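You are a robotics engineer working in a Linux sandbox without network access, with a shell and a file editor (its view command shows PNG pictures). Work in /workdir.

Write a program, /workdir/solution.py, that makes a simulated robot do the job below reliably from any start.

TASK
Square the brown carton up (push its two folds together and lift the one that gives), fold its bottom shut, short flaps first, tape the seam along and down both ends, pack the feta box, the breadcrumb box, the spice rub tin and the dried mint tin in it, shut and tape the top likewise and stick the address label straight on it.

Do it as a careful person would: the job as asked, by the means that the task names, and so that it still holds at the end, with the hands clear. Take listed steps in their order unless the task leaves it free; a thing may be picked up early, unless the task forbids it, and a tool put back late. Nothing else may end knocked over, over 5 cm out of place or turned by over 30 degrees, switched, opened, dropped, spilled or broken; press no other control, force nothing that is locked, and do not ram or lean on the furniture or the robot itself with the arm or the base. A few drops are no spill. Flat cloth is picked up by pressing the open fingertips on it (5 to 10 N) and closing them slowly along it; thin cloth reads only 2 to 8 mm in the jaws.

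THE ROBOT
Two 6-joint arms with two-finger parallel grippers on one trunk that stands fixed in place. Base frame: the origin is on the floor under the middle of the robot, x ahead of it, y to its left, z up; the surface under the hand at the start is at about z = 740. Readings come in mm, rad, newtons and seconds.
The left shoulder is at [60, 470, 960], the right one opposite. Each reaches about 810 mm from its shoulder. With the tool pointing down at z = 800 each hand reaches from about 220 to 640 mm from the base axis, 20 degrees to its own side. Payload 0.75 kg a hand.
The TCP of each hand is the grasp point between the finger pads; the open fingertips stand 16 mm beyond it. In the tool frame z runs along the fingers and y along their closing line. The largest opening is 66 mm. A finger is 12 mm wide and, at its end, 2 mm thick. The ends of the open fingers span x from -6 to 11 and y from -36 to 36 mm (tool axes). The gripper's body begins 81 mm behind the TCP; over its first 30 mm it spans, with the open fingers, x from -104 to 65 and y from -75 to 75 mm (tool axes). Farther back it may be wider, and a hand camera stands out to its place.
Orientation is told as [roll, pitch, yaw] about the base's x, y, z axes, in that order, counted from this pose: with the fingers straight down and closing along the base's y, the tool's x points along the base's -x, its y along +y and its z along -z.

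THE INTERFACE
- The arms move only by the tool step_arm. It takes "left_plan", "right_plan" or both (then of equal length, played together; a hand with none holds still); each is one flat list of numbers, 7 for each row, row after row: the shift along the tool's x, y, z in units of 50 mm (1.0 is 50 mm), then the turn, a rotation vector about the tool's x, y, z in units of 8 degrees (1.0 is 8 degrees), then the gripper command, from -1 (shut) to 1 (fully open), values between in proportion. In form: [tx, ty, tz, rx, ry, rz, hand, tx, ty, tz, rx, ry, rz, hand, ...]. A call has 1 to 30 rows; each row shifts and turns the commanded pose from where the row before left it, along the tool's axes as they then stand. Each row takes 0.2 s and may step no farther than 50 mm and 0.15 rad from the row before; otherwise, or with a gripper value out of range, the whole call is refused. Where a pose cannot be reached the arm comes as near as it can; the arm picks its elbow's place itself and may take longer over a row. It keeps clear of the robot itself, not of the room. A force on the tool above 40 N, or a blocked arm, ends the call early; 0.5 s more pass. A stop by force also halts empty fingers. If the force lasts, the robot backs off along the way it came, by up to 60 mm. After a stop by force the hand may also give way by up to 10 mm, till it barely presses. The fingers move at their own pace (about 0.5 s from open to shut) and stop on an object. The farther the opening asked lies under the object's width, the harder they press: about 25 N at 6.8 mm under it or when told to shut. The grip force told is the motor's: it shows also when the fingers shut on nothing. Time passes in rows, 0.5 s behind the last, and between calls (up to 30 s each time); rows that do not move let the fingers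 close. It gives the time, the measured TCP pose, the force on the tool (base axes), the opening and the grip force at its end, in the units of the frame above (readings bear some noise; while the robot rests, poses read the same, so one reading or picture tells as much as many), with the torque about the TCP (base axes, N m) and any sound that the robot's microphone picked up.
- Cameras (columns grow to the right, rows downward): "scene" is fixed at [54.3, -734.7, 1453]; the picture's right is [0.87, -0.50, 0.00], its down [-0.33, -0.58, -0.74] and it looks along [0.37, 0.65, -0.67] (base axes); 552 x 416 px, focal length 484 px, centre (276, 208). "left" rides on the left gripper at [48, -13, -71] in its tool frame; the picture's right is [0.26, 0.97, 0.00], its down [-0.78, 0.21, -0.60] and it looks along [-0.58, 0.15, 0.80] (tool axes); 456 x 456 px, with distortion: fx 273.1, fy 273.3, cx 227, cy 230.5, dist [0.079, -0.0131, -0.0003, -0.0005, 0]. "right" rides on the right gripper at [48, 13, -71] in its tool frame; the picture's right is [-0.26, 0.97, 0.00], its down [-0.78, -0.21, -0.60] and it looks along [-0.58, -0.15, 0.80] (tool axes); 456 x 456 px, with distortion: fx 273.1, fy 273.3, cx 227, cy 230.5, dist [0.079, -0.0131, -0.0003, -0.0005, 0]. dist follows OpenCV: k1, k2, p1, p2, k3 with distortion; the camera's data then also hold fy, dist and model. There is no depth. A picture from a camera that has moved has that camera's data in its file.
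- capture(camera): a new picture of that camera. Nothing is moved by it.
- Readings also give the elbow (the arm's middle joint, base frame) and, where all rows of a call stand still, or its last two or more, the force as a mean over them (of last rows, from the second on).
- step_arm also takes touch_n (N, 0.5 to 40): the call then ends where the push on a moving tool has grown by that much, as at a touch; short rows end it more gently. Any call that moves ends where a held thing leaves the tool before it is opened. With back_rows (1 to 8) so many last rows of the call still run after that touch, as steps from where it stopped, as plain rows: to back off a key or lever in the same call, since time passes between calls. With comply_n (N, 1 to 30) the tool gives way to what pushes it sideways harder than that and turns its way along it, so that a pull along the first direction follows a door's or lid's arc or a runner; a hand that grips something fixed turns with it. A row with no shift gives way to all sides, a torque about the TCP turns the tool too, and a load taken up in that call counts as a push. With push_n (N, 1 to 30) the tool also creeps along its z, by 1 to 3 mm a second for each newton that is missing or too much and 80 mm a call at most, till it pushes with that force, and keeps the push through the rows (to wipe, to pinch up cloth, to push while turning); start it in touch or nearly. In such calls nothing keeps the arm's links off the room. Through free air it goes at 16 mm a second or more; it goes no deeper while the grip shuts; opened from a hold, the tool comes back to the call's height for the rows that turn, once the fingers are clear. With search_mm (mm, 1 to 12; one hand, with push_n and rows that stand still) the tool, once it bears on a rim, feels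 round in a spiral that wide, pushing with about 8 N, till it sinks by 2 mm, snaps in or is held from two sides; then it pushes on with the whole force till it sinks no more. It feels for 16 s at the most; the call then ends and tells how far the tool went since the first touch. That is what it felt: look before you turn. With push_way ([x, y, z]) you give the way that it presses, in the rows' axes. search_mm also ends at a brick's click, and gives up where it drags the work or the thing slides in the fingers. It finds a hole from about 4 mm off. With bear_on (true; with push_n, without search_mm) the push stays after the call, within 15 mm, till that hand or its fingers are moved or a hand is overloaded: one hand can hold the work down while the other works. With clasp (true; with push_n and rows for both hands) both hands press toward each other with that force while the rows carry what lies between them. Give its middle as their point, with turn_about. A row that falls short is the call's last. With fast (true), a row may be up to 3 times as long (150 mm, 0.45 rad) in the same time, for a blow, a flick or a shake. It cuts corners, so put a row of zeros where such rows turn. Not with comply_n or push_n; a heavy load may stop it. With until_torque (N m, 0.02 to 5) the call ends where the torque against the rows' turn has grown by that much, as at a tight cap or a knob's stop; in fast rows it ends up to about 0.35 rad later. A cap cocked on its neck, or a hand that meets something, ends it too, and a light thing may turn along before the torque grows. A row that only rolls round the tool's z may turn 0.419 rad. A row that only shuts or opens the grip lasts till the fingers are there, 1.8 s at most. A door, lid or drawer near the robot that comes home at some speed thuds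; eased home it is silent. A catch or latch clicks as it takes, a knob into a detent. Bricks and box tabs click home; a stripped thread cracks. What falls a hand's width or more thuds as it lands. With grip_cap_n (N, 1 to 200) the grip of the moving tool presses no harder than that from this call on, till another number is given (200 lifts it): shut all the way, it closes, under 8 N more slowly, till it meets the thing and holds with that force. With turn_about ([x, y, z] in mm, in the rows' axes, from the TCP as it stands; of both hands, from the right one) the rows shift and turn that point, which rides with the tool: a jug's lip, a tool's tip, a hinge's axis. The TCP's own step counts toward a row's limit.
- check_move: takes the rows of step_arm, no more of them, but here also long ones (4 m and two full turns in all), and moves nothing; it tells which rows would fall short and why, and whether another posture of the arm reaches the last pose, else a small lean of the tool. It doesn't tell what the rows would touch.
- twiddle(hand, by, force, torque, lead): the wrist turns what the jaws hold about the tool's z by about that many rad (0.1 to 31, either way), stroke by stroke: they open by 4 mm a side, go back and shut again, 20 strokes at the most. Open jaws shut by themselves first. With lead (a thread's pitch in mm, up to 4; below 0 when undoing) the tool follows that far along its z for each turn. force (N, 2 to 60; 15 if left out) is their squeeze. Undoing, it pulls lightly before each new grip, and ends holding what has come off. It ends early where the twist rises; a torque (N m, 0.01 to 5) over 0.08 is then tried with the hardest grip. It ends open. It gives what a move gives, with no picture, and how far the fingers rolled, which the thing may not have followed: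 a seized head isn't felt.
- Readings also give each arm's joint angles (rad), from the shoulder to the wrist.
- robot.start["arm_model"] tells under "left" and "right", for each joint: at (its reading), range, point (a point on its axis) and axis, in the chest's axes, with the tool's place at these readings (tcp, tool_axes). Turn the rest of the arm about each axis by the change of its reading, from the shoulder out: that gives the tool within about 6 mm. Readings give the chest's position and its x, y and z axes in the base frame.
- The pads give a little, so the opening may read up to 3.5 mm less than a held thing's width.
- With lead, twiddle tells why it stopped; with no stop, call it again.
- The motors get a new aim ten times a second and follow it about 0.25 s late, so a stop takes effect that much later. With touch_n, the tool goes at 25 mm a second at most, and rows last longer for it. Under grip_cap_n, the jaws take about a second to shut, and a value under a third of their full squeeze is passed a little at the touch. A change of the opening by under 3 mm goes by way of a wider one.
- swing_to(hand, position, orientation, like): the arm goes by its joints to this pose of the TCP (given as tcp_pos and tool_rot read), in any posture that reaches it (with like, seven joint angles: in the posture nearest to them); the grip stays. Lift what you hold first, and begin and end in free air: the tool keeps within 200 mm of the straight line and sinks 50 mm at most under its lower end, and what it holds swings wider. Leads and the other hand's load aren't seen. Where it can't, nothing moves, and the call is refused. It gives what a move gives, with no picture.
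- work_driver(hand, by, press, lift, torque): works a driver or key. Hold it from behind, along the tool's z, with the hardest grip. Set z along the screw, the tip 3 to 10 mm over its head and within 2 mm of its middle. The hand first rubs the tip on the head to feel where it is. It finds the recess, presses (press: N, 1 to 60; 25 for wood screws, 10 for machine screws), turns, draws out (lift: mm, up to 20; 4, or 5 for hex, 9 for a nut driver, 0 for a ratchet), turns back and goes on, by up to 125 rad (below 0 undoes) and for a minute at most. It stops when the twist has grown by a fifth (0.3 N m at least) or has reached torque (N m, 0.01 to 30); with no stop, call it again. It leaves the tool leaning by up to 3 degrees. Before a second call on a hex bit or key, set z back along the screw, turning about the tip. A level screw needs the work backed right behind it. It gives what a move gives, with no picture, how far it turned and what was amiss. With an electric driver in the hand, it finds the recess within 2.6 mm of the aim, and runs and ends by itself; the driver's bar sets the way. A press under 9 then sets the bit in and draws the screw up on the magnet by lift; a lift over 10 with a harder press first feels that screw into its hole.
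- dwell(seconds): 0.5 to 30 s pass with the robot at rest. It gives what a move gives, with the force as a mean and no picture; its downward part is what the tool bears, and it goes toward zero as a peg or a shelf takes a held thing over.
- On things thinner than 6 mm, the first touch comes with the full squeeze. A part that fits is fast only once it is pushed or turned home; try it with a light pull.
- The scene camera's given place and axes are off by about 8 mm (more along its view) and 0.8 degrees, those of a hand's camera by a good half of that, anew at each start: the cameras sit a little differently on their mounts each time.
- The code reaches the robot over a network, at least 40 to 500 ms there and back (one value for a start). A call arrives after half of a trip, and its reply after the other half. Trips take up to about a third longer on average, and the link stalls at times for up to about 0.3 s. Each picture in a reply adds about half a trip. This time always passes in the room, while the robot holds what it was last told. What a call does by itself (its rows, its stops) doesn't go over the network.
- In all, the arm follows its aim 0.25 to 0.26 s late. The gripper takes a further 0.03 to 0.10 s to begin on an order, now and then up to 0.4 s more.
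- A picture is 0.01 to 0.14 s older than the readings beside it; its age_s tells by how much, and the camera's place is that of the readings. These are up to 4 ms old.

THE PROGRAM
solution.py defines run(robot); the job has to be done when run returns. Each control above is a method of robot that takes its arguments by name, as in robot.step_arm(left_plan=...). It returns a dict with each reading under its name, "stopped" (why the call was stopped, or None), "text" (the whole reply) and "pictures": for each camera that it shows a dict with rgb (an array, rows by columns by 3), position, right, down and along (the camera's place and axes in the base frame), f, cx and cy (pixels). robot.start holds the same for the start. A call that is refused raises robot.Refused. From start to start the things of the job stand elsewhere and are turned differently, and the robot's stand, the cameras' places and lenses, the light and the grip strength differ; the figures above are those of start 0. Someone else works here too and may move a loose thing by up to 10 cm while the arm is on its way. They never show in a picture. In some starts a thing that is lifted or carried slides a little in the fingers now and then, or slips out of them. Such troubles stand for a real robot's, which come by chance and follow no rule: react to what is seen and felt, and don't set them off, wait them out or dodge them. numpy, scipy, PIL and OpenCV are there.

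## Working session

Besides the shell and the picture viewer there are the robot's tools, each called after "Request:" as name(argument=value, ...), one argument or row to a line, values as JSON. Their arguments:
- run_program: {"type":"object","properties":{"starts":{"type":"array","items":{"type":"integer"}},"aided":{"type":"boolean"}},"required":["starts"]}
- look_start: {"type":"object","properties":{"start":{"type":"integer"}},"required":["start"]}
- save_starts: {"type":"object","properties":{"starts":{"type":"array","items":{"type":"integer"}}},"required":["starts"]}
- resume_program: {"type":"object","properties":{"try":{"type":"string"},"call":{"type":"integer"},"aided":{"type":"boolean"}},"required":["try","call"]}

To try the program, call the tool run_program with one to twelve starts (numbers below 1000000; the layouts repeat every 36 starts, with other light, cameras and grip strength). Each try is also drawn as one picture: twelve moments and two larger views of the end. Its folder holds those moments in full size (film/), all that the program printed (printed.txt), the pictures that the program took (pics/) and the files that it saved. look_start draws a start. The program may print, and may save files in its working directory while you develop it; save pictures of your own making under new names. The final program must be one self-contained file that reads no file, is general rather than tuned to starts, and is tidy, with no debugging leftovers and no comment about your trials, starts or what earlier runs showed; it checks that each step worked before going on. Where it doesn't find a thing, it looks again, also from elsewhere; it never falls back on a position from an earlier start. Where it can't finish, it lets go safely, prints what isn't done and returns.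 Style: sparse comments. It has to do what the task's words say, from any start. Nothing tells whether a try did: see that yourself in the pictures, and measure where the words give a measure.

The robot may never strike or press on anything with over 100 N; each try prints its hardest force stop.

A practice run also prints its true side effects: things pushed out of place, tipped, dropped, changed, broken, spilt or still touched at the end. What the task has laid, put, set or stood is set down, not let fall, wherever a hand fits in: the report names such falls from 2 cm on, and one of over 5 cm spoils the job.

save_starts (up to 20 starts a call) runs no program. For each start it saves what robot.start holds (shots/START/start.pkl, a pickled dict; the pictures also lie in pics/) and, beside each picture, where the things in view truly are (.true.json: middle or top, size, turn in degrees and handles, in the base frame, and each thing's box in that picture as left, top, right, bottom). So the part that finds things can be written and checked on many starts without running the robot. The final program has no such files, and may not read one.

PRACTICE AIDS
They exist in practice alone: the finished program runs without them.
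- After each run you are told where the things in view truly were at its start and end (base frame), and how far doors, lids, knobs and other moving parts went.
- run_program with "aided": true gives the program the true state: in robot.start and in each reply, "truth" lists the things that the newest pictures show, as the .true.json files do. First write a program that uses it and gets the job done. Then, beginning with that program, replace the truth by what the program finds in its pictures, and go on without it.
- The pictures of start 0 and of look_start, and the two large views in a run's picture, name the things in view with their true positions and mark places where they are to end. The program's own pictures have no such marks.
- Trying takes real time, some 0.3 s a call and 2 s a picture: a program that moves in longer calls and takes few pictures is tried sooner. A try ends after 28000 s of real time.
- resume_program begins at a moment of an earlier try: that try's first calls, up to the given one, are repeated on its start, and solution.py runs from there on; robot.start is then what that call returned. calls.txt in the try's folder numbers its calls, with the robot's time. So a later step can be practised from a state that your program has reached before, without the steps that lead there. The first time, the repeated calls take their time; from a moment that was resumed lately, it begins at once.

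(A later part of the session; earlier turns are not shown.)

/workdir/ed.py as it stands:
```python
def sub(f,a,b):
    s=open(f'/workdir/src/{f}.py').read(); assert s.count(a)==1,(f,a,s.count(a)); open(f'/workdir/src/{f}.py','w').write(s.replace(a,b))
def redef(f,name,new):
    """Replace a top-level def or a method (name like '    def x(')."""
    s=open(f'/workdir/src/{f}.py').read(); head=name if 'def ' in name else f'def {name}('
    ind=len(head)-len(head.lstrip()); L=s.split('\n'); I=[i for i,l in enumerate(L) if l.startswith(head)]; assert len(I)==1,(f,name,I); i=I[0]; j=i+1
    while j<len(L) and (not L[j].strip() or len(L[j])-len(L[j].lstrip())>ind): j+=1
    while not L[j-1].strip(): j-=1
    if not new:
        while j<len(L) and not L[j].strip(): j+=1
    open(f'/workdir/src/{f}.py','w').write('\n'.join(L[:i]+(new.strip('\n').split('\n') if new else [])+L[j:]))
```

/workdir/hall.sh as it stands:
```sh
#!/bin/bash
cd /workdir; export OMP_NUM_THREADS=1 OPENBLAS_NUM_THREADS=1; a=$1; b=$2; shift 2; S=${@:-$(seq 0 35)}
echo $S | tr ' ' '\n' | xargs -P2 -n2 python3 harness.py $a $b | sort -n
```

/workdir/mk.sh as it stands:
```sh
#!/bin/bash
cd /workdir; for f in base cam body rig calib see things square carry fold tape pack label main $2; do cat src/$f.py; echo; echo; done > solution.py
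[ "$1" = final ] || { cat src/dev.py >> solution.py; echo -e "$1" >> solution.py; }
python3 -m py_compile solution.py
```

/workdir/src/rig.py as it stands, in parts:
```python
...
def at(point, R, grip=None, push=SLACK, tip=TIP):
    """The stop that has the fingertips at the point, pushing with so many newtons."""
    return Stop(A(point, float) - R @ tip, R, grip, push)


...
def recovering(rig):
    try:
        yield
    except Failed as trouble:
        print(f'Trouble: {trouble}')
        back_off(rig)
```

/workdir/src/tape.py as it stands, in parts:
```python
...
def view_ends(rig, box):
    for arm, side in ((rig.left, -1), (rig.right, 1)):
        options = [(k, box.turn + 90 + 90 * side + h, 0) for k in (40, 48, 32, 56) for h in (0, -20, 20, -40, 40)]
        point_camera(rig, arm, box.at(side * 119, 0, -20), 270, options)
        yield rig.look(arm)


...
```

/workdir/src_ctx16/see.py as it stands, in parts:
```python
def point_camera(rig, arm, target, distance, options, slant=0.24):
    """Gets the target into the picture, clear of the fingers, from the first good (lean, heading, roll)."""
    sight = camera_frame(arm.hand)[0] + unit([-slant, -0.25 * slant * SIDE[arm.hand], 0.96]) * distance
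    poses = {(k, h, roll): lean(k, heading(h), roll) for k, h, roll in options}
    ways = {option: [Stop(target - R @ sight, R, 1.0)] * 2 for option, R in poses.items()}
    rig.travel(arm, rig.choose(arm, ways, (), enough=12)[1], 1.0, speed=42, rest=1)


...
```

```bash
cd /workdir && cat src/square.py src/carry.py src/fold.py src/label.py
```

```text
def room_for(rig, *things):
    """Least clearance of the carton, in any of these places, from everything else."""
    return clearance(np.vstack([box.edges(20) for thing in things for box in thing.boxes()]), rig.obstacles('carton'))


def spare(rig, arm, stops):
    return min(9.0, rig.rate(arm, stops, ('carton', 'table', 'arm'))[0])


def between(first, last, angle=0.0):
    steps = 2 + int(max(math.dist(first.pose[:2], last.pose[:2]) / 25, abs(first.turn - last.turn) / 6))
    return [Sleeve(pose, angle) for pose in np.linspace(first.pose, last.pose, steps)]


def behind_fold(sleeve, hold, gap=0.0, up=2.0, force=0.0, down=0.0):
    """The shut left hand on the table behind the left fold; hold is its lean, heading and roll."""
    R = lean(hold[0], heading(sleeve.turn + hold[1]), hold[2])
    return at(sleeve.at(-198 - gap, 0, up), R, SHUT, sleeve.e * force - EZ * down, MID)


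def on_fold(sleeve, tilt, angle, gap=0.0, up=0.0, force=0.0, along=0.0):
    """The open right hand on the right fold, which swings round the foot of its wall."""
    spoke, ahead = (sleeve.axes @ rot(EY, -a) @ EX for a in (angle, angle + 90))
    R = lean(np.interp(angle, [60, 90, 160], [tilt, 15, 5]), -sleeve.e)
    return at(sleeve.at(36, 0, 3.7 + up) + spoke * (161 + gap), R, grip_for(56), ahead * along - spoke * force)


def squaring_ends(rig):
    """Places with room to bend the carton over, each with the left hand's hold there; the best first."""
    ends = []
    for x, y, turn in ((405, -95, -86), (405, -122, -86), (375, -135, -80), (395, -148, -80), (340, -150, -72), (350, -172, -75), (315, -175, -65), (305, -198, -62)):
        end = Sleeve((*(A([x, y]) + 198 * heading(turn)[:2]), turn), 50)
        ways = {hold: [behind_fold(end, hold, *gap) for gap in ((0, 2), (25, 17), (70, 140))] for hold in itertools.product((44, 50), (5, 20, -10), [-90])}
        score, hold = max(((spare(rig, rig.left, way), hold) for hold, way in ways.items()), key=lambda pair: pair[0])
        ends.append((min(score, room_for(rig, end)), end, hold))
    return sorted(ends, key=lambda entry: -entry[0])


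def squaring_plan(rig, sleeve, ends, least):
    """How the carton can be squared from where it lies: score, left hold, right tilt, end place and left hold there."""
    angle = max(2, sleeve.angle)
    holds = [(k, h, -90) for k in ((35, 40, 29) if angle < 55 else (46,)) for h in (20, 5, 35, -10)]
    holds = [(spare(rig, rig.left, [behind_fold(sleeve, hold, 12, 60), behind_fold(sleeve, hold, 11, -1)]), hold) for hold in holds]
    score, hold = max(holds, key=lambda pair: pair[0])
    best = least - 0.1, None
    for limit, end, last in ends:
        limit = min(limit, score)
        if limit > best[0]:
            limit = min(limit, room_for(rig, *between(sleeve, end, max(50, angle))[1:]))
        if limit > best[0]:
            limit = min(limit, spare(rig, rig.left, [behind_fold(sleeve, hold), behind_fold(end, last)]))
        for tilt in (25, 16) if limit > best[0] else ():
            arc = [on_fold(sleeve, tilt, angle, 10, 60), on_fold(sleeve, tilt, angle, 10, -4), on_fold(sleeve, tilt, max(50, angle))]
            arc += [on_fold(end, tilt, a) for a in (50, 90, 136)]
            best = max(best, (min(limit, spare(rig, rig.right, arc)), (hold, tilt, end, last)), key=lambda pair: pair[0])
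    return best


def press_way(rig, arm, path, spots):
    """A way for the hand to press on one of the spots of the flat carton while it follows the path; or None."""
    tools = [(k, -65, roll) for k in (35, 40) for roll in (0, -90)] if arm is rig.left else [(0, 20, 0), (20, 20, 0)]
    for (k, h, roll), spot in itertools.product(tools, spots):
        points, R = [flat.at(*spot, 10) for flat in path], lean(k, heading(h), roll)
        way = [at(b, R, SHUT, 3 * unit(b - a) - 8 * EZ, UNDER) for a, b in zip(points[:1] + points, points)]
        way = [Stop(way[0].p + EZ * 45, R, SHUT), *way]
        if spare(rig, arm, way) > 6:
            return way


def drag(rig, sleeve, goal, ways):
    for arm, way in ways.items():
        rig.travel(arm, rig.choose(arm, {0: way})[1], SHUT)
    rig.settle(*ways, tolerance=2.0)
    for stops in (lambda way: way[1:2], lambda way: way[2:], lambda way: [Stop(way[-1].p + EZ * 45, way[-1].R)]):
        if len(ways) == 2:
            rig.both(list(zip(stops(ways[rig.left]), stops(ways[rig.right]))), 8)
        else:
            rig.go(rig.right, *stops(ways[rig.right]), speed=8)
    sleeve.place(goal.pose)


def better_place(rig, sleeve, ends, good):
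    """A place where the flat carton can be squared, or one nearer to that, and ways for the hands to drag it there."""
    def effort(first, last):
        return math.dist(first.pose[:2], last.pose[:2]) + 2 * abs(first.turn - last.turn)

    def ways_to(goal, spots):
        path, ways = between(sleeve, goal), {}
        for arm in spots if room_for(rig, *path) > least else ():
            ways[arm] = press_way(rig, arm, path, spots[arm])
            if not ways[arm]:
                return None
        return ways and (goal, ways)

    turns = [sleeve.turn] + [sleeve.turn + wrap(turn - sleeve.turn) for turn in range(-100, -51, 12)]
    goals = [Sleeve((x, y, turn)) for x in range(370, 471, 20) for y in range(-390, -189, 20) for turn in turns]
    goals = (g for g in sorted(goals, key=lambda g: effort(sleeve, g))
             if g.at(-198, 0, 0)[0] > max(290, rig.edge + 20) and room_for(rig, g) > 12 and squaring_plan(rig, g, ends, good)[1])
    goals, least = list(itertools.islice(goals, 24)), min(6.0, room_for(rig, sleeve) - 2)
    two = {rig.left: [(x, y) for x in (-160, -100) for y in (-70, 0, 70, -105, 105)], rig.right: [(140, 40), (140, -40), (60, -60)]}
    moves = [(goal, two) for goal in goals]
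    steps = []
    for way, length in itertools.product(range(0, 360, 15), (20, 40, 65, 90)):
        ahead, goal = heading(way - sleeve.turn)[:2], Sleeve(sleeve.pose + heading(way) * length)
        steps += [(goal, two), (goal, {rig.right: [ahead / np.abs(ahead / (170, 108)).max()]})]
    for turn in (-24, -16, -8, 8, 16, 24):
        goal = Sleeve((*(sleeve.at(-130, 0, 0) + 130 * heading(sleeve.turn + turn))[:2], sleeve.turn + turn))
        steps.append((goal, {rig.right: [(170, 0)]}))
    if goals:
        moves += sorted(steps, key=lambda step: min(effort(step[0], goal) for goal in goals))
    return next(filter(None, (ways_to(*move) for move in moves if move[0].pose[0] > 330)), None)


def open_sleeve(rig, sleeve, plan, offsets):
    """Pushes the folds together, lifts the right one and bends the walls over, so that they stay square."""
    left, right = rig.left, rig.right
    (hold, tilt, end, last), first = plan, max(2, sleeve.angle)
    for arm, way in ((left, [behind_fold(sleeve, hold, 12, 60), behind_fold(sleeve, hold), behind_fold(end, last)]),
                     (right, [on_fold(sleeve, tilt, first, 10, 60), *[on_fold(end, tilt, a) for a in (50, 90, 136)]])):
        rig.travel(arm, rig.choose(arm, {0: way})[1], way[0].grip)
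    view = rig.look(right)
    here, elsewhere = (sleeve.find([view], reach)[1] for reach in (16, 130))
    if elsewhere > max(here + 0.06, sleeve.sure):
        raise Failed('the carton has been moved')
    rig.world['carton'] = sleeve.solids(span((-198, 198), (-131, 131), (0, 170)))
    rig.both([(behind_fold(sleeve, hold, 11, 12), on_fold(sleeve, tilt, first, 10, 6))], 15)
    rig.settle(left, right, tolerance=1.5)
    depth = np.interp(math.dist(right.target[0][:2], shoulder('right')[:2]), [280, 380], [7.5, 11])
    rig.both([(behind_fold(sleeve, hold, 10, -2, 0, 5), on_fold(sleeve, tilt, first, 10, -depth if first < 10 else 3))], 4)
    low, high = (max(-5, (arm.pose[0] + arm.pose[1] @ tip)[2] - TABLE) for arm, tip in ((left, MID + EY * 2), (right, UNDER)))
    if max(low, high * (first < 10)) > 6:
        raise Failed('a hand has come down on the carton')
    high = high * (first < 10) + next(offsets) - 0.3

    def pair(where, hold, angle, force=None):
        force = force or np.interp(angle, [10, 25, 35, 50, 70, 85], [14, 10, 7, 4, 5, 9])
        stop, up = on_fold(where, tilt, angle, 0, high, force, 2.3), np.interp(angle, [30, 50], [0, 5])
        return behind_fold(where, hold, -up / math.tan(math.radians(angle)), low + 2 + up, -stop.push @ where.e), stop

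    rig.go(right, on_fold(sleeve, tilt, first, 7, high), speed=3)
    rig.settle(right, tolerance=0.7)
    rig.both([(behind_fold(sleeve, hold, 0, low - 1, force, 2.5), on_fold(sleeve, tilt, first, 0, high, force))
              for force in (5, np.interp(first, [10, 35], [14, 7]))], 4)
    rig.both([pair(sleeve, hold, first + a) for a in (2, 4, 6)], 4)
    half = max(50, first + 6)
    for angles in np.split(np.linspace(first + 8, half, 11), [4]):
        rig.both([pair(sleeve, hold, a) for a in angles], 12)
        if np.linalg.norm(right.miss) > 12:
            raise Failed('the fold did not give')
    slide, sleeve.angle = between(sleeve, end), half
    rig.both([pair(where, mix, half) for where, mix in zip(slide, np.linspace(hold, last, len(slide)))], 12)
    sleeve.place(end.pose)
    rig.both([pair(end, last, a) for a in np.linspace(half, 85, 10)], 12)
    rig.both([pair(end, last, 88, 20)], 4)
    rig.go(left, behind_fold(end, last, 14, low + 7), speed=2)
    sleeve.angle = SQUARE
    rig.world['carton'] = sleeve.boxes()
    rig.go(left, behind_fold(end, last, 25, 17), behind_fold(end, last, 70, 140))
    rig.travel(left, PARKED)
    rig.go(right, *[on_fold(end, tilt, a, 0, high, np.interp(a, [85, 100, 120, 160], [20, 16, 9, 5]), 2.3) for a in range(91, 137, 3)], speed=10)
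    rig.call('dwell', seconds=7)
    rig.go(right, *[on_fold(end, tilt, a, np.interp(a, [92, 120], [1.5, 0]), high, np.interp(a, [112, 120], [0, 3])) for a in range(132, 91, -4)], speed=8)
    withdraw(rig, right, end.e * 60 + EZ * 30)


def square_up(rig, sleeve):
    offsets = itertools.cycle((0, -1.2, 1.2, 0, -2.4, 2.4))
    for _ in range(12):
        ends = squaring_ends(rig)
        good = min(7.0, ends[0][0] - 0.5)
        score, plan = squaring_plan(rig, sleeve, ends, good - 7)
        move = better_place(rig, sleeve, ends, good) if score < good - 2 and sleeve.angle < 10 else None
        with recovering(rig):
            if move:
                drag(rig, sleeve, *move)
            elif plan:
                open_sleeve(rig, sleeve, plan, offsets)
        inspect(rig, sleeve)
        if sleeve.angle == SQUARE:
            return
    raise Failed('the carton does not square up')
CLASP = {'bottom': -70, 'top': -23}


def clasp_and_turn(rig, path, lift, squeeze, across, skew=0.0):
    """Carries the carton by its end walls along (middle of the hold, turn, roll, left hand's dip, right hand's tilt)."""
    left, right = rig.left, rig.right

    def left_stop(frame, option, gap=0.0, force=squeeze):
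        middle, turn, roll, dip, _ = frame
        e = heading(turn)
        R = rot(EZ, option[1]) @ rot(np.cross(EZ, e), dip * option[2]) @ rot(e, roll + option[0]) @ lean(90, e)
        return at(middle - e * (118.5 + gap + 5 * abs(R[:, 0] @ e)) - rot(e, roll) @ EZ * skew, R, SHUT, e * force, MID)

    def right_stop(frame, option, gap=0.0, force=squeeze):
        middle, turn, roll, _, tilt = frame
        e = heading(turn)
        R = rot(e, roll + across) @ lean(90 - tilt, -e, option)
        return at(middle + e * (118.5 + gap + 5 * abs(R[:, 0] @ e)), R, grip_for(62), -e * force, MID)

    def above(frame, by):
        return (frame[0] + EZ * by, *frame[1:])

    keys = [path[0], above(path[0], lift[0]), *path[1:-1], above(path[-1], lift[1]), above(path[-1], 10)]
    frames = [tuple(x + (y - x) * t for x, y in zip(a, b)) for a, b in zip(keys, keys[1:])
              for t in np.linspace(0, 1, 2 + int(max(abs(b[1] - a[1]), abs(b[2] - a[2])) / 9))[1:]]
    picks = {}
    lefts = [(r, yaw, k) for yaw in (0, -15, -25, 15, -35) for k in (1, 0.6) for r in (0, 90, 180, -90, -120, -150, 150, 60)]
    for arm, stop, options in ((left, left_stop, lefts), (right, right_stop, (0, 180))):
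        ways = {o: [stop(above(path[0], 50), o, 30, 0), stop(path[0], o, 15, 0), *[stop(f, o) for f in frames],
                    stop(path[-1], o, 25, 0)] for o in options}
        picks[arm], q = rig.choose(arm, ways, ('carton', 'arm'))
        rig.travel(arm, q, ways[picks[arm]][0].grip)

    def pair(frame, gap=0.0, force=squeeze):
        return left_stop(frame, picks[left], gap, force), right_stop(frame, picks[right], gap, force)

    rig.both([pair(path[0], 15, 0)], 20)
    rig.settle(left, right, tolerance=2.5)
    rig.both([pair(path[0], 0, 2), pair(path[0])], 5)
    rig.both([pair(f) for f in frames], 15)
    with contextlib.suppress(Stopped):
        rig.both([pair(path[-1], 0, squeeze * 0.7), pair(above(path[-1], -2), 0, 4)], 4)
    rig.both([pair(path[-1], 14, 0)], 4)
    rig.both([pair(above(path[-1], 30), 35, 0)])


def work_place(rig):
    places = [(394 - 0.3 * k, -215 - k, -52 + k / 20) for k in range(0, 71, 10)]
    return max(places, key=lambda pose: min(14, room_for(rig, Carton(pose, 'top', 90, 90))))


def stand_up(rig, sleeve):
    """Sets the squared carton on its top flaps, bottom up."""
    for _ in range(3):
        box = Carton(work_place(rig), 'bottom')
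        start, end = sleeve.at(-79, 0, 113.5), box.at(0, 30, -46.5)
        middle = (start + end) / 2 * [1, 1, 0] + EZ * (TABLE + 205)
        with recovering(rig):
            path = [(start, sleeve.turn, 0, 24, 10), (middle, (sleeve.turn + box.turn) / 2, -50, 0, 15), (end, box.turn, -90, 10, 26)]
            clasp_and_turn(rig, path, (70, 30), 12, 90, 6)
        if inspect(rig, box, sleeve)[0] is box:
            return box
        if sleeve.angle < SQUARE:
            square_up(rig, sleeve)
    raise Failed('the carton does not stand up')


def centre_up(rig, box):
    """Puts the carton back where the hands can work on it, if it has been shifted."""
    for dip, tilt in ((20, 26), (32, 38), (8, 14), (40, 50), (20, 26)):
        if math.dist(box.pose[:2], box.home[:2]) < 32 and abs(box.turn - box.home[2]) < 12:
            return
        path = [(Carton(pose, box.side).at(0, 0, CLASP[box.side]), pose[2], 0, dip, tilt) for pose in (box.pose, box.home)]
        with recovering(rig):
            clasp_and_turn(rig, path, (10, 10), 15, 0)
            box.place(box.home)
        inspect(rig, box)


def turn_over(rig, box):
    for _ in range(3):
        goal = Carton(work_place(rig), 'top')
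        start, end = box.at(0, 0, CLASP['bottom']), goal.at(0, 0, CLASP['top'])
        middle = (start + end) / 2 * [1, 1, 0] + EZ * (TABLE + 210)
        with recovering(rig):
            clasp_and_turn(rig, [(start, box.turn, 0, 20, 26), (middle, -70, 90, 0, 0), (end, goal.turn, 180, 20, -26)], (70, 90), 15, 0)
        if inspect(rig, goal, box)[0] is goal:
            return goal
    raise Failed('the carton is not turned over')
def flap_point(angle, radius, off):
    """Inward and upward from the crease to a point outside a flap that is folded in by the angle; and the way to push."""
    s, c = math.sin(math.radians(angle)), math.cos(math.radians(angle))
    return radius * s - off * c, radius * c + off * s, (c, -s)


def fold_short_flaps(rig, box):
    """Leaves the left hand pinning the left flap, and the carton with it."""
    left, right = rig.left, rig.right

    def fold(side, R, angle, off=4.0, force=0.0):
        inward, up, _ = flap_point(angle, np.interp(angle, [0, 100], [55, 38]), off)
        return at(box.at(side * (115 - inward), 28 + 4 * side, up), R, SHUT, -EZ * force, UNDER)

    tools = {}
    for arm, side, options in ((left, -1, [(k, h, 0) for k in (58, 64) for h in (0, 10, -10, 20, -20, -30)]),
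                               (right, 1, [(k, h, 30) for k in (44, 38) for h in (156, 168, 144)])):
        poses = {(k, h, r): lean(k, heading(box.turn + h), r) for k, h, r in options}
        pick, q = rig.choose(arm, {o: [fold(side, R, 0, 35), fold(side, R, 50), fold(side, R, 110)] for o, R in poses.items()})
        tools[side] = poses[pick]
        rig.travel(arm, q, SHUT)
    rig.both([tuple(fold(s, tools[s], 0, 16) for s in (-1, 1))], 15)
    rig.settle(left, right, tolerance=2.0)
    rig.both([tuple(fold(s, tools[s], a) for s in (-1, 1)) for a in range(0, 101, 10)], 10)
    rig.go(left, fold(-1, tools[-1], 110, force=15), speed=4)
    rig.go(right, *[fold(1, tools[1], a, 7) for a in (85, 70, 55)], fold(1, tools[1], 55, 30), speed=12)


def crease_short_flap(rig, box, side):
    """Holds the flap far down for a while, so that it stays flat."""
    right = rig.right

    def press(roll, angle, off=6.0, force=0.0):
        inward, up, (a, b) = flap_point(angle, np.interp(angle, [100, 155], [40, 31]), off)
        R = lean(np.interp(angle, [100, 155], [24, 13]), -side * box.e, roll)
        return at(box.at(side * (115 - inward), 0, up), R, SHUT, (EZ * b - side * box.e * a) * force, MID)

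    ways = {roll: [press(roll, 55, 25), press(roll, 100), press(roll, 155)] for roll in (45, -45, 135, -135)}
    roll, q = rig.choose(right, ways, ('carton', 'table'), enough=7)
    rig.travel(right, q, SHUT, but=['carton'])
    rig.settle(right, tolerance=2.0)
    rig.go(right, *[press(roll, a, force=5) for a in range(55, 156, 10)], speed=10)
    rig.call('dwell', seconds=7)
    rig.go(right, *[press(roll, a, 8) for a in range(145, 70, -10)], speed=8)
    rig.go(right, right.here()._replace(p=right.target[0] + EZ * 70))


def unpin(rig, box):
    p, R = rig.left.target
    rig.go(rig.left, Stop(p + EZ * 14, R), Stop(p + EZ * 45 - box.e * 10, R), Stop(p + EZ * 60 - box.e * 80, R), speed=12)


def back_left_wall(rig, box):
    left = rig.left
    ways = {(k, h, roll): [at(box.at(-118.5 - gap, 0, -22), lean(k, heading(box.turn + h), roll), SHUT, tip=MID)
                           for gap in (45, 12, 1)] for roll in (0, -90) for k in (90, 82, 74) for h in (0, -15, -30, -45)}
    pick, q = rig.choose(left, ways, ('carton', 'arm'))
    rig.travel(left, q, SHUT, but=['carton'])
    rig.go(left, ways[pick][1])
    rig.settle(left, tolerance=2.0)
    rig.go(left, ways[pick][2], speed=6)


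def long_flap_stop(box, side, R, angle, off=0.0, force=None):
    outside = np.interp(angle, [-60, 0, 90], [12, 5, 3.5]) + off
    inward, up, (a, b) = flap_point(angle, np.interp(angle, [-60, 0, 90], [75.5 - side, 66, 58]), outside)
    force = np.interp(angle, [-50, 0, 25, 90], [1, 2, 5, 5]) if force is None else force
    return at(box.at(-50 - 4 * side, side * (80 - inward), up + 4.3), R, SHUT, (EZ * b - side * box.n * a) * force, A([6, 0, 15.5]))


def reach_long_flap(rig, box, side, start):
    """Takes a hand to the outside of its flap; returns the tool's axes."""
    arm = rig.left if side > 0 else rig.right
    options = [(k, h) for k in (56, 62, 68) for h in (-14, -4, -24, -34, 4)] if side > 0 else [(45, 158), (48, 163), (42, 150)]
    ways = {}
    for k, h in options:
        R = lean(k, heading(box.turn + h))
        ready = long_flap_stop(box, side, R, start, 24, 0)
        ways[k, h] = [ready._replace(p=ready.p + EZ * 45), ready] + [long_flap_stop(box, side, R, a) for a in (start, 45, 90)]
    pick, q = rig.choose(arm, ways, ('carton', 'flaps', 'table', 'arm'))
    rig.travel(arm, q, SHUT, but=['carton'])
    rig.go(arm, ways[pick][1])
    rig.settle(arm, tolerance=2.0)
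    return ways[pick][1].R


def fold_long_flaps(rig, box):
    """Both at once, so that the carton stays where it is."""
    rig.world['flaps'] = box.long_flaps() + box.block(LID)
    try:
        front, back = [reach_long_flap(rig, box, side, start) for side, start in zip((-1, 1), box.long)]
    finally:
        del rig.world['flaps']

    def pair(angles, *args):
        return long_flap_stop(box, 1, back, angles[1], *args), long_flap_stop(box, -1, front, angles[0], *args)

    rig.both([pair(np.maximum(box.long, a)) for a in np.linspace(min(box.long), 30, 7)], 10)
    if max(abs(arm.miss @ box.n) for arm in (rig.left, rig.right)) > 18:
        rig.both([pair(box.long, 22, 0)], 10)
        raise Failed('the long flaps are stuck')
    rig.both([pair(np.maximum(box.long, a)) for a in np.linspace(38, 90, 7)], 10)
    rig.call('dwell', seconds=5)
    rig.both([pair((a, a), 5, 0) for a in range(88, 40, -9)], 9)
    rig.both([tuple(Stop(arm.target[0] + EZ * 40 + box.e * s, arm.target[1]) for arm, s in ((rig.left, -20), (rig.right, 90)))])
    box.long = [52.0] * 2


def flatten_short_flaps(rig, box):
    rig.world['carton'], rig.world['flaps'] = box.block(85), box.long_flaps()
    try:
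        fold_short_flaps(rig, box)
        crease_short_flap(rig, box, 1)
        unpin(rig, box)
        back_left_wall(rig, box)
        crease_short_flap(rig, box, -1)
        withdraw(rig, rig.left, -box.e * 30)
    finally:
        del rig.world['flaps']
    box.short = [90.0] * 2


def fold_flaps(rig, box):
    for _ in range(4):
        centre_up(rig, box)
        if max(box.long) < 30:
            with recovering(rig):
                flatten_short_flaps(rig, box)
            inspect(rig, box)
        if min(box.short) > 75 or max(box.long) >= 30:
            with recovering(rig):
                fold_long_flaps(rig, box)
            inspect(rig, box)
            if min(box.long) > 30:
                return
    raise Failed(f'the {box.side} flaps do not fold')


def spread_long_flaps(rig, box):
    """Bends both long flaps outward, to let a hand in."""
    def stop(side, R, angle, off=0.0, force=0.0):
        inward, up, (a, b) = flap_point(angle, np.interp(angle, [-85, 0], [58, 64]), -4 - off)
        return at(box.at(-40 - 4 * side, side * (80 - inward), up + 4.3), R, SHUT, (side * box.n * a - EZ * b) * force, MID)

    rig.world['carton'] = box.walls()
    tools = {}
    for arm, side, options in ((rig.left, 1, [(k, h) for k in (46, 52, 58, 40) for h in (0, 10, -10, 20, -20)]),
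                               (rig.right, -1, [(k, h) for k in (20, 30, 10) for h in (180, 160, 135, 90)])):
        ways = {}
        for k, h in options:
            R = lean(k, heading(box.turn + h))
            ready = stop(side, R, 0, 18)
            ways[k, h] = [ready._replace(p=ready.p + EZ * 50), ready] + [stop(side, R, a) for a in (0, -45, -90)]
        pick, q = rig.choose(arm, ways, ('arm',))
        tools[side] = ways[pick][1].R
        rig.travel(arm, q, SHUT)

    def pair(*args):
        return tuple(stop(side, tools[side], *args) for side in (1, -1))

    rig.both([pair(0, 18)], 15)
    rig.settle(rig.left, rig.right, tolerance=2.0)
    rig.both([pair(a, 0, 4) for a in range(0, -91, -18)], 10)
    rig.call('dwell', seconds=6)
    rig.both([pair(a, 6) for a in (-75, -60, -45)], 9)
    rig.both([tuple(Stop(arm.target[0] + EZ * 70, arm.target[1]) for arm in (rig.left, rig.right))])
    box.long = [SPREAD] * 2


def open_wide(rig, box):
    for _ in range(3):
        centre_up(rig, box)
        with recovering(rig):
            spread_long_flaps(rig, box)
        inspect(rig, box)
        if max(box.long) < -35:
            return
    raise Failed('the long flaps do not stay out of the way')
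def peeling_way(label, skew, tilt, roll):
    R = lean(tilt, heading(label.turn + skew), roll)
    points = (-30, 25, 32), (-15, -2, 32), (16, -2, 32), (14, 15, 0), (10, 45, 0), (10, 80, 0), (0, 120, 0)
    return [at(label.at(x - 57, 0, label.height + z), R, grip_for(opening), tip=MID) for x, z, opening in points]


def laying_way(box, skew, roll, tilt, off):
    """The far end of the label goes down first; the last three stops let go of it."""
    R = lean(tilt, heading(box.turn + skew), roll)
    arc = [(57 - math.sqrt(97 ** 2 - z * z), z, 0) for z in (52, 40, 28, 16, 6)]
    points = (-24, 110, 0), (-24, 70, 0), *arc, (-41, 8, 10), (-75, 10, 10), (-130, 45, 10)
    return [at(box.at(x, off, LID + z), R, grip_for(opening), tip=MID) for x, z, opening in points]


def label_plan(rig, box, label):
    """How the left hand peels the label off, and how it then lays it on one long flap, beside the seam."""
    best, rig.world['carton'] = (-2.0, None), box.block(LID - 16)
    for skew, tilt, roll in itertools.product((0, -8, -16, -24, 8, -32), (72, 64), (90, -90)):
        limit = min(10, rig.rate(rig.left, peeling_way(label, skew, tilt, roll), (label.name, 'arm'))[0])
        for laying in itertools.product([skew], [roll], (72, 66), (-36, 36)):
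            score = min(limit, rig.rate(rig.left, laying_way(box, *laying), ('arm',))[0]) if limit > best[0] else limit
            best = max(best, (score, ((skew, tilt, roll), laying)), key=lambda pair: pair[0])
    rig.world['carton'] = box.boxes()
    if not best[1]:
        raise NoRoom('the label is out of reach')
    return best[1]


def take_label(rig, label, peeling):
    """Pinches the end that stands out of the feeder."""
    left, way = rig.left, peeling_way(label, *peeling)
    rig.travel(left, rig.choose(left, {0: way}, (label.name, 'arm'))[1], way[0].grip)
    for stop, speed in zip(way[1:3], (15, 8)):
        rig.go(left, stop, speed=speed)
        rig.settle(left)
    rig.fingers(left, 0)
    left.take(label, 0.0, SLACK, span((-40, 40), (-55, 55), (15, 100)).edges(25))
    rig.go(left, *way[3:], speed=6)


def lay_label(rig, box, laying):
    """The right hand pats the label down while the left lets go, then wipes it flat."""
    left, right, way = rig.left, rig.right, laying_way(box, *laying)

    def over(x, z, opening=42, force=0):
        return at(box.at(x, laying[-1], LID + z), lean(18, -box.e), grip_for(opening), -EZ * force, UNDER)

    def pats(*places):
        return [over(x, z, force=9 * (z == 0)) for x in places for z in (11, 0, 0, 0, 11)]

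    def wipe(x):
        return over(0, 15, 0), over(0, 0, 0, 6), over(x, 0, 0, 5), over(x, 15, 0)

    rig.travel(left, rig.choose(left, {0: way})[1], speed=24)
    for stops, speed in ((way[1:2], 12), (way[2:-3], 5)):
        rig.go(left, *stops, speed=speed)
        rig.settle(left, tolerance=1.5)
    left.unload()
    rig.travel(right, rig.choose(right, {0: [over(40, 40), over(48, 0), over(-52, 0)]})[1], grip_for(42))
    rig.settle(right, tolerance=2.0)
    rig.go(right, *pats(12, 30, 48, -2)[:-1], speed=8)
    rig.go(left, way[-3], rest=2)
    rig.go(left, *way[-2:], speed=6)
    rig.travel(left, PARKED, but=['carton'])
    rig.go(right, over(-2, 11), *pats(-19, -36, -52), *wipe(50), *wipe(-52), over(-52, 60, 0), speed=9)


def stick_label(rig, box, label):
    for _ in range(3):
        with recovering(rig):
            if not rig.left.load:
                centre_up(rig, box)
                rig.travel(rig.right, PARKED)
                locate(rig, label)
                rig.travel(rig.right, PARKED)
                peeling, laying = label_plan(rig, box, label)
                take_label(rig, label, peeling)
            locate(rig, box)
            lay_label(rig, box, laying)
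        if not rig.left.load:
            views = inspect(rig, box)[1]
            stuck = Label(box.pose, box.height + LID)
            if stuck.sight(views, 90):
                if abs(stuck.turn - box.turn) > 8:
                    raise Failed('the label is not straight')
                return
    raise Failed('the label is not on the carton')
```

```bash
cd /workdir && python3 - <<'E'
from ed import *
sub('tape','''        point_camera(rig, arm, box.at(side * 119, 0, -20), 270, options)
''','''        with recovering(rig):
            point_camera(rig, arm, box.at(side * 119, 0, -20), 270, options)
''')
E
./mk.sh 'LAST=10'; time (SEED=5 X=x_relay.py ./hall.sh 4 9 2 14 30 5 2>&1 | cut -c1-200)
```

```text
2 ok t=927 p=63 cpu=13 pin_aside:l:lim=-1 Trouble: the right arm finds no free way
5 ok t=955 p=65 cpu=8 pin_aside:l:lim=-1 Trouble: the right arm finds no room to work
14 ok t=958 p=65 cpu=11 pin_aside:l:lim=-1 Trouble: the right arm finds no room to work
30 ok t=1033 p=69 cpu=19 moved spic[374.  69. -84.]->[377. -28.] c=6 slide spic[25.  3.] l23 shove:l:spice =-1 pin_aside:l:lim=-1 Trouble: moved
real	0m26.936s
user	0m49.932s
sys	0m0.192s
```

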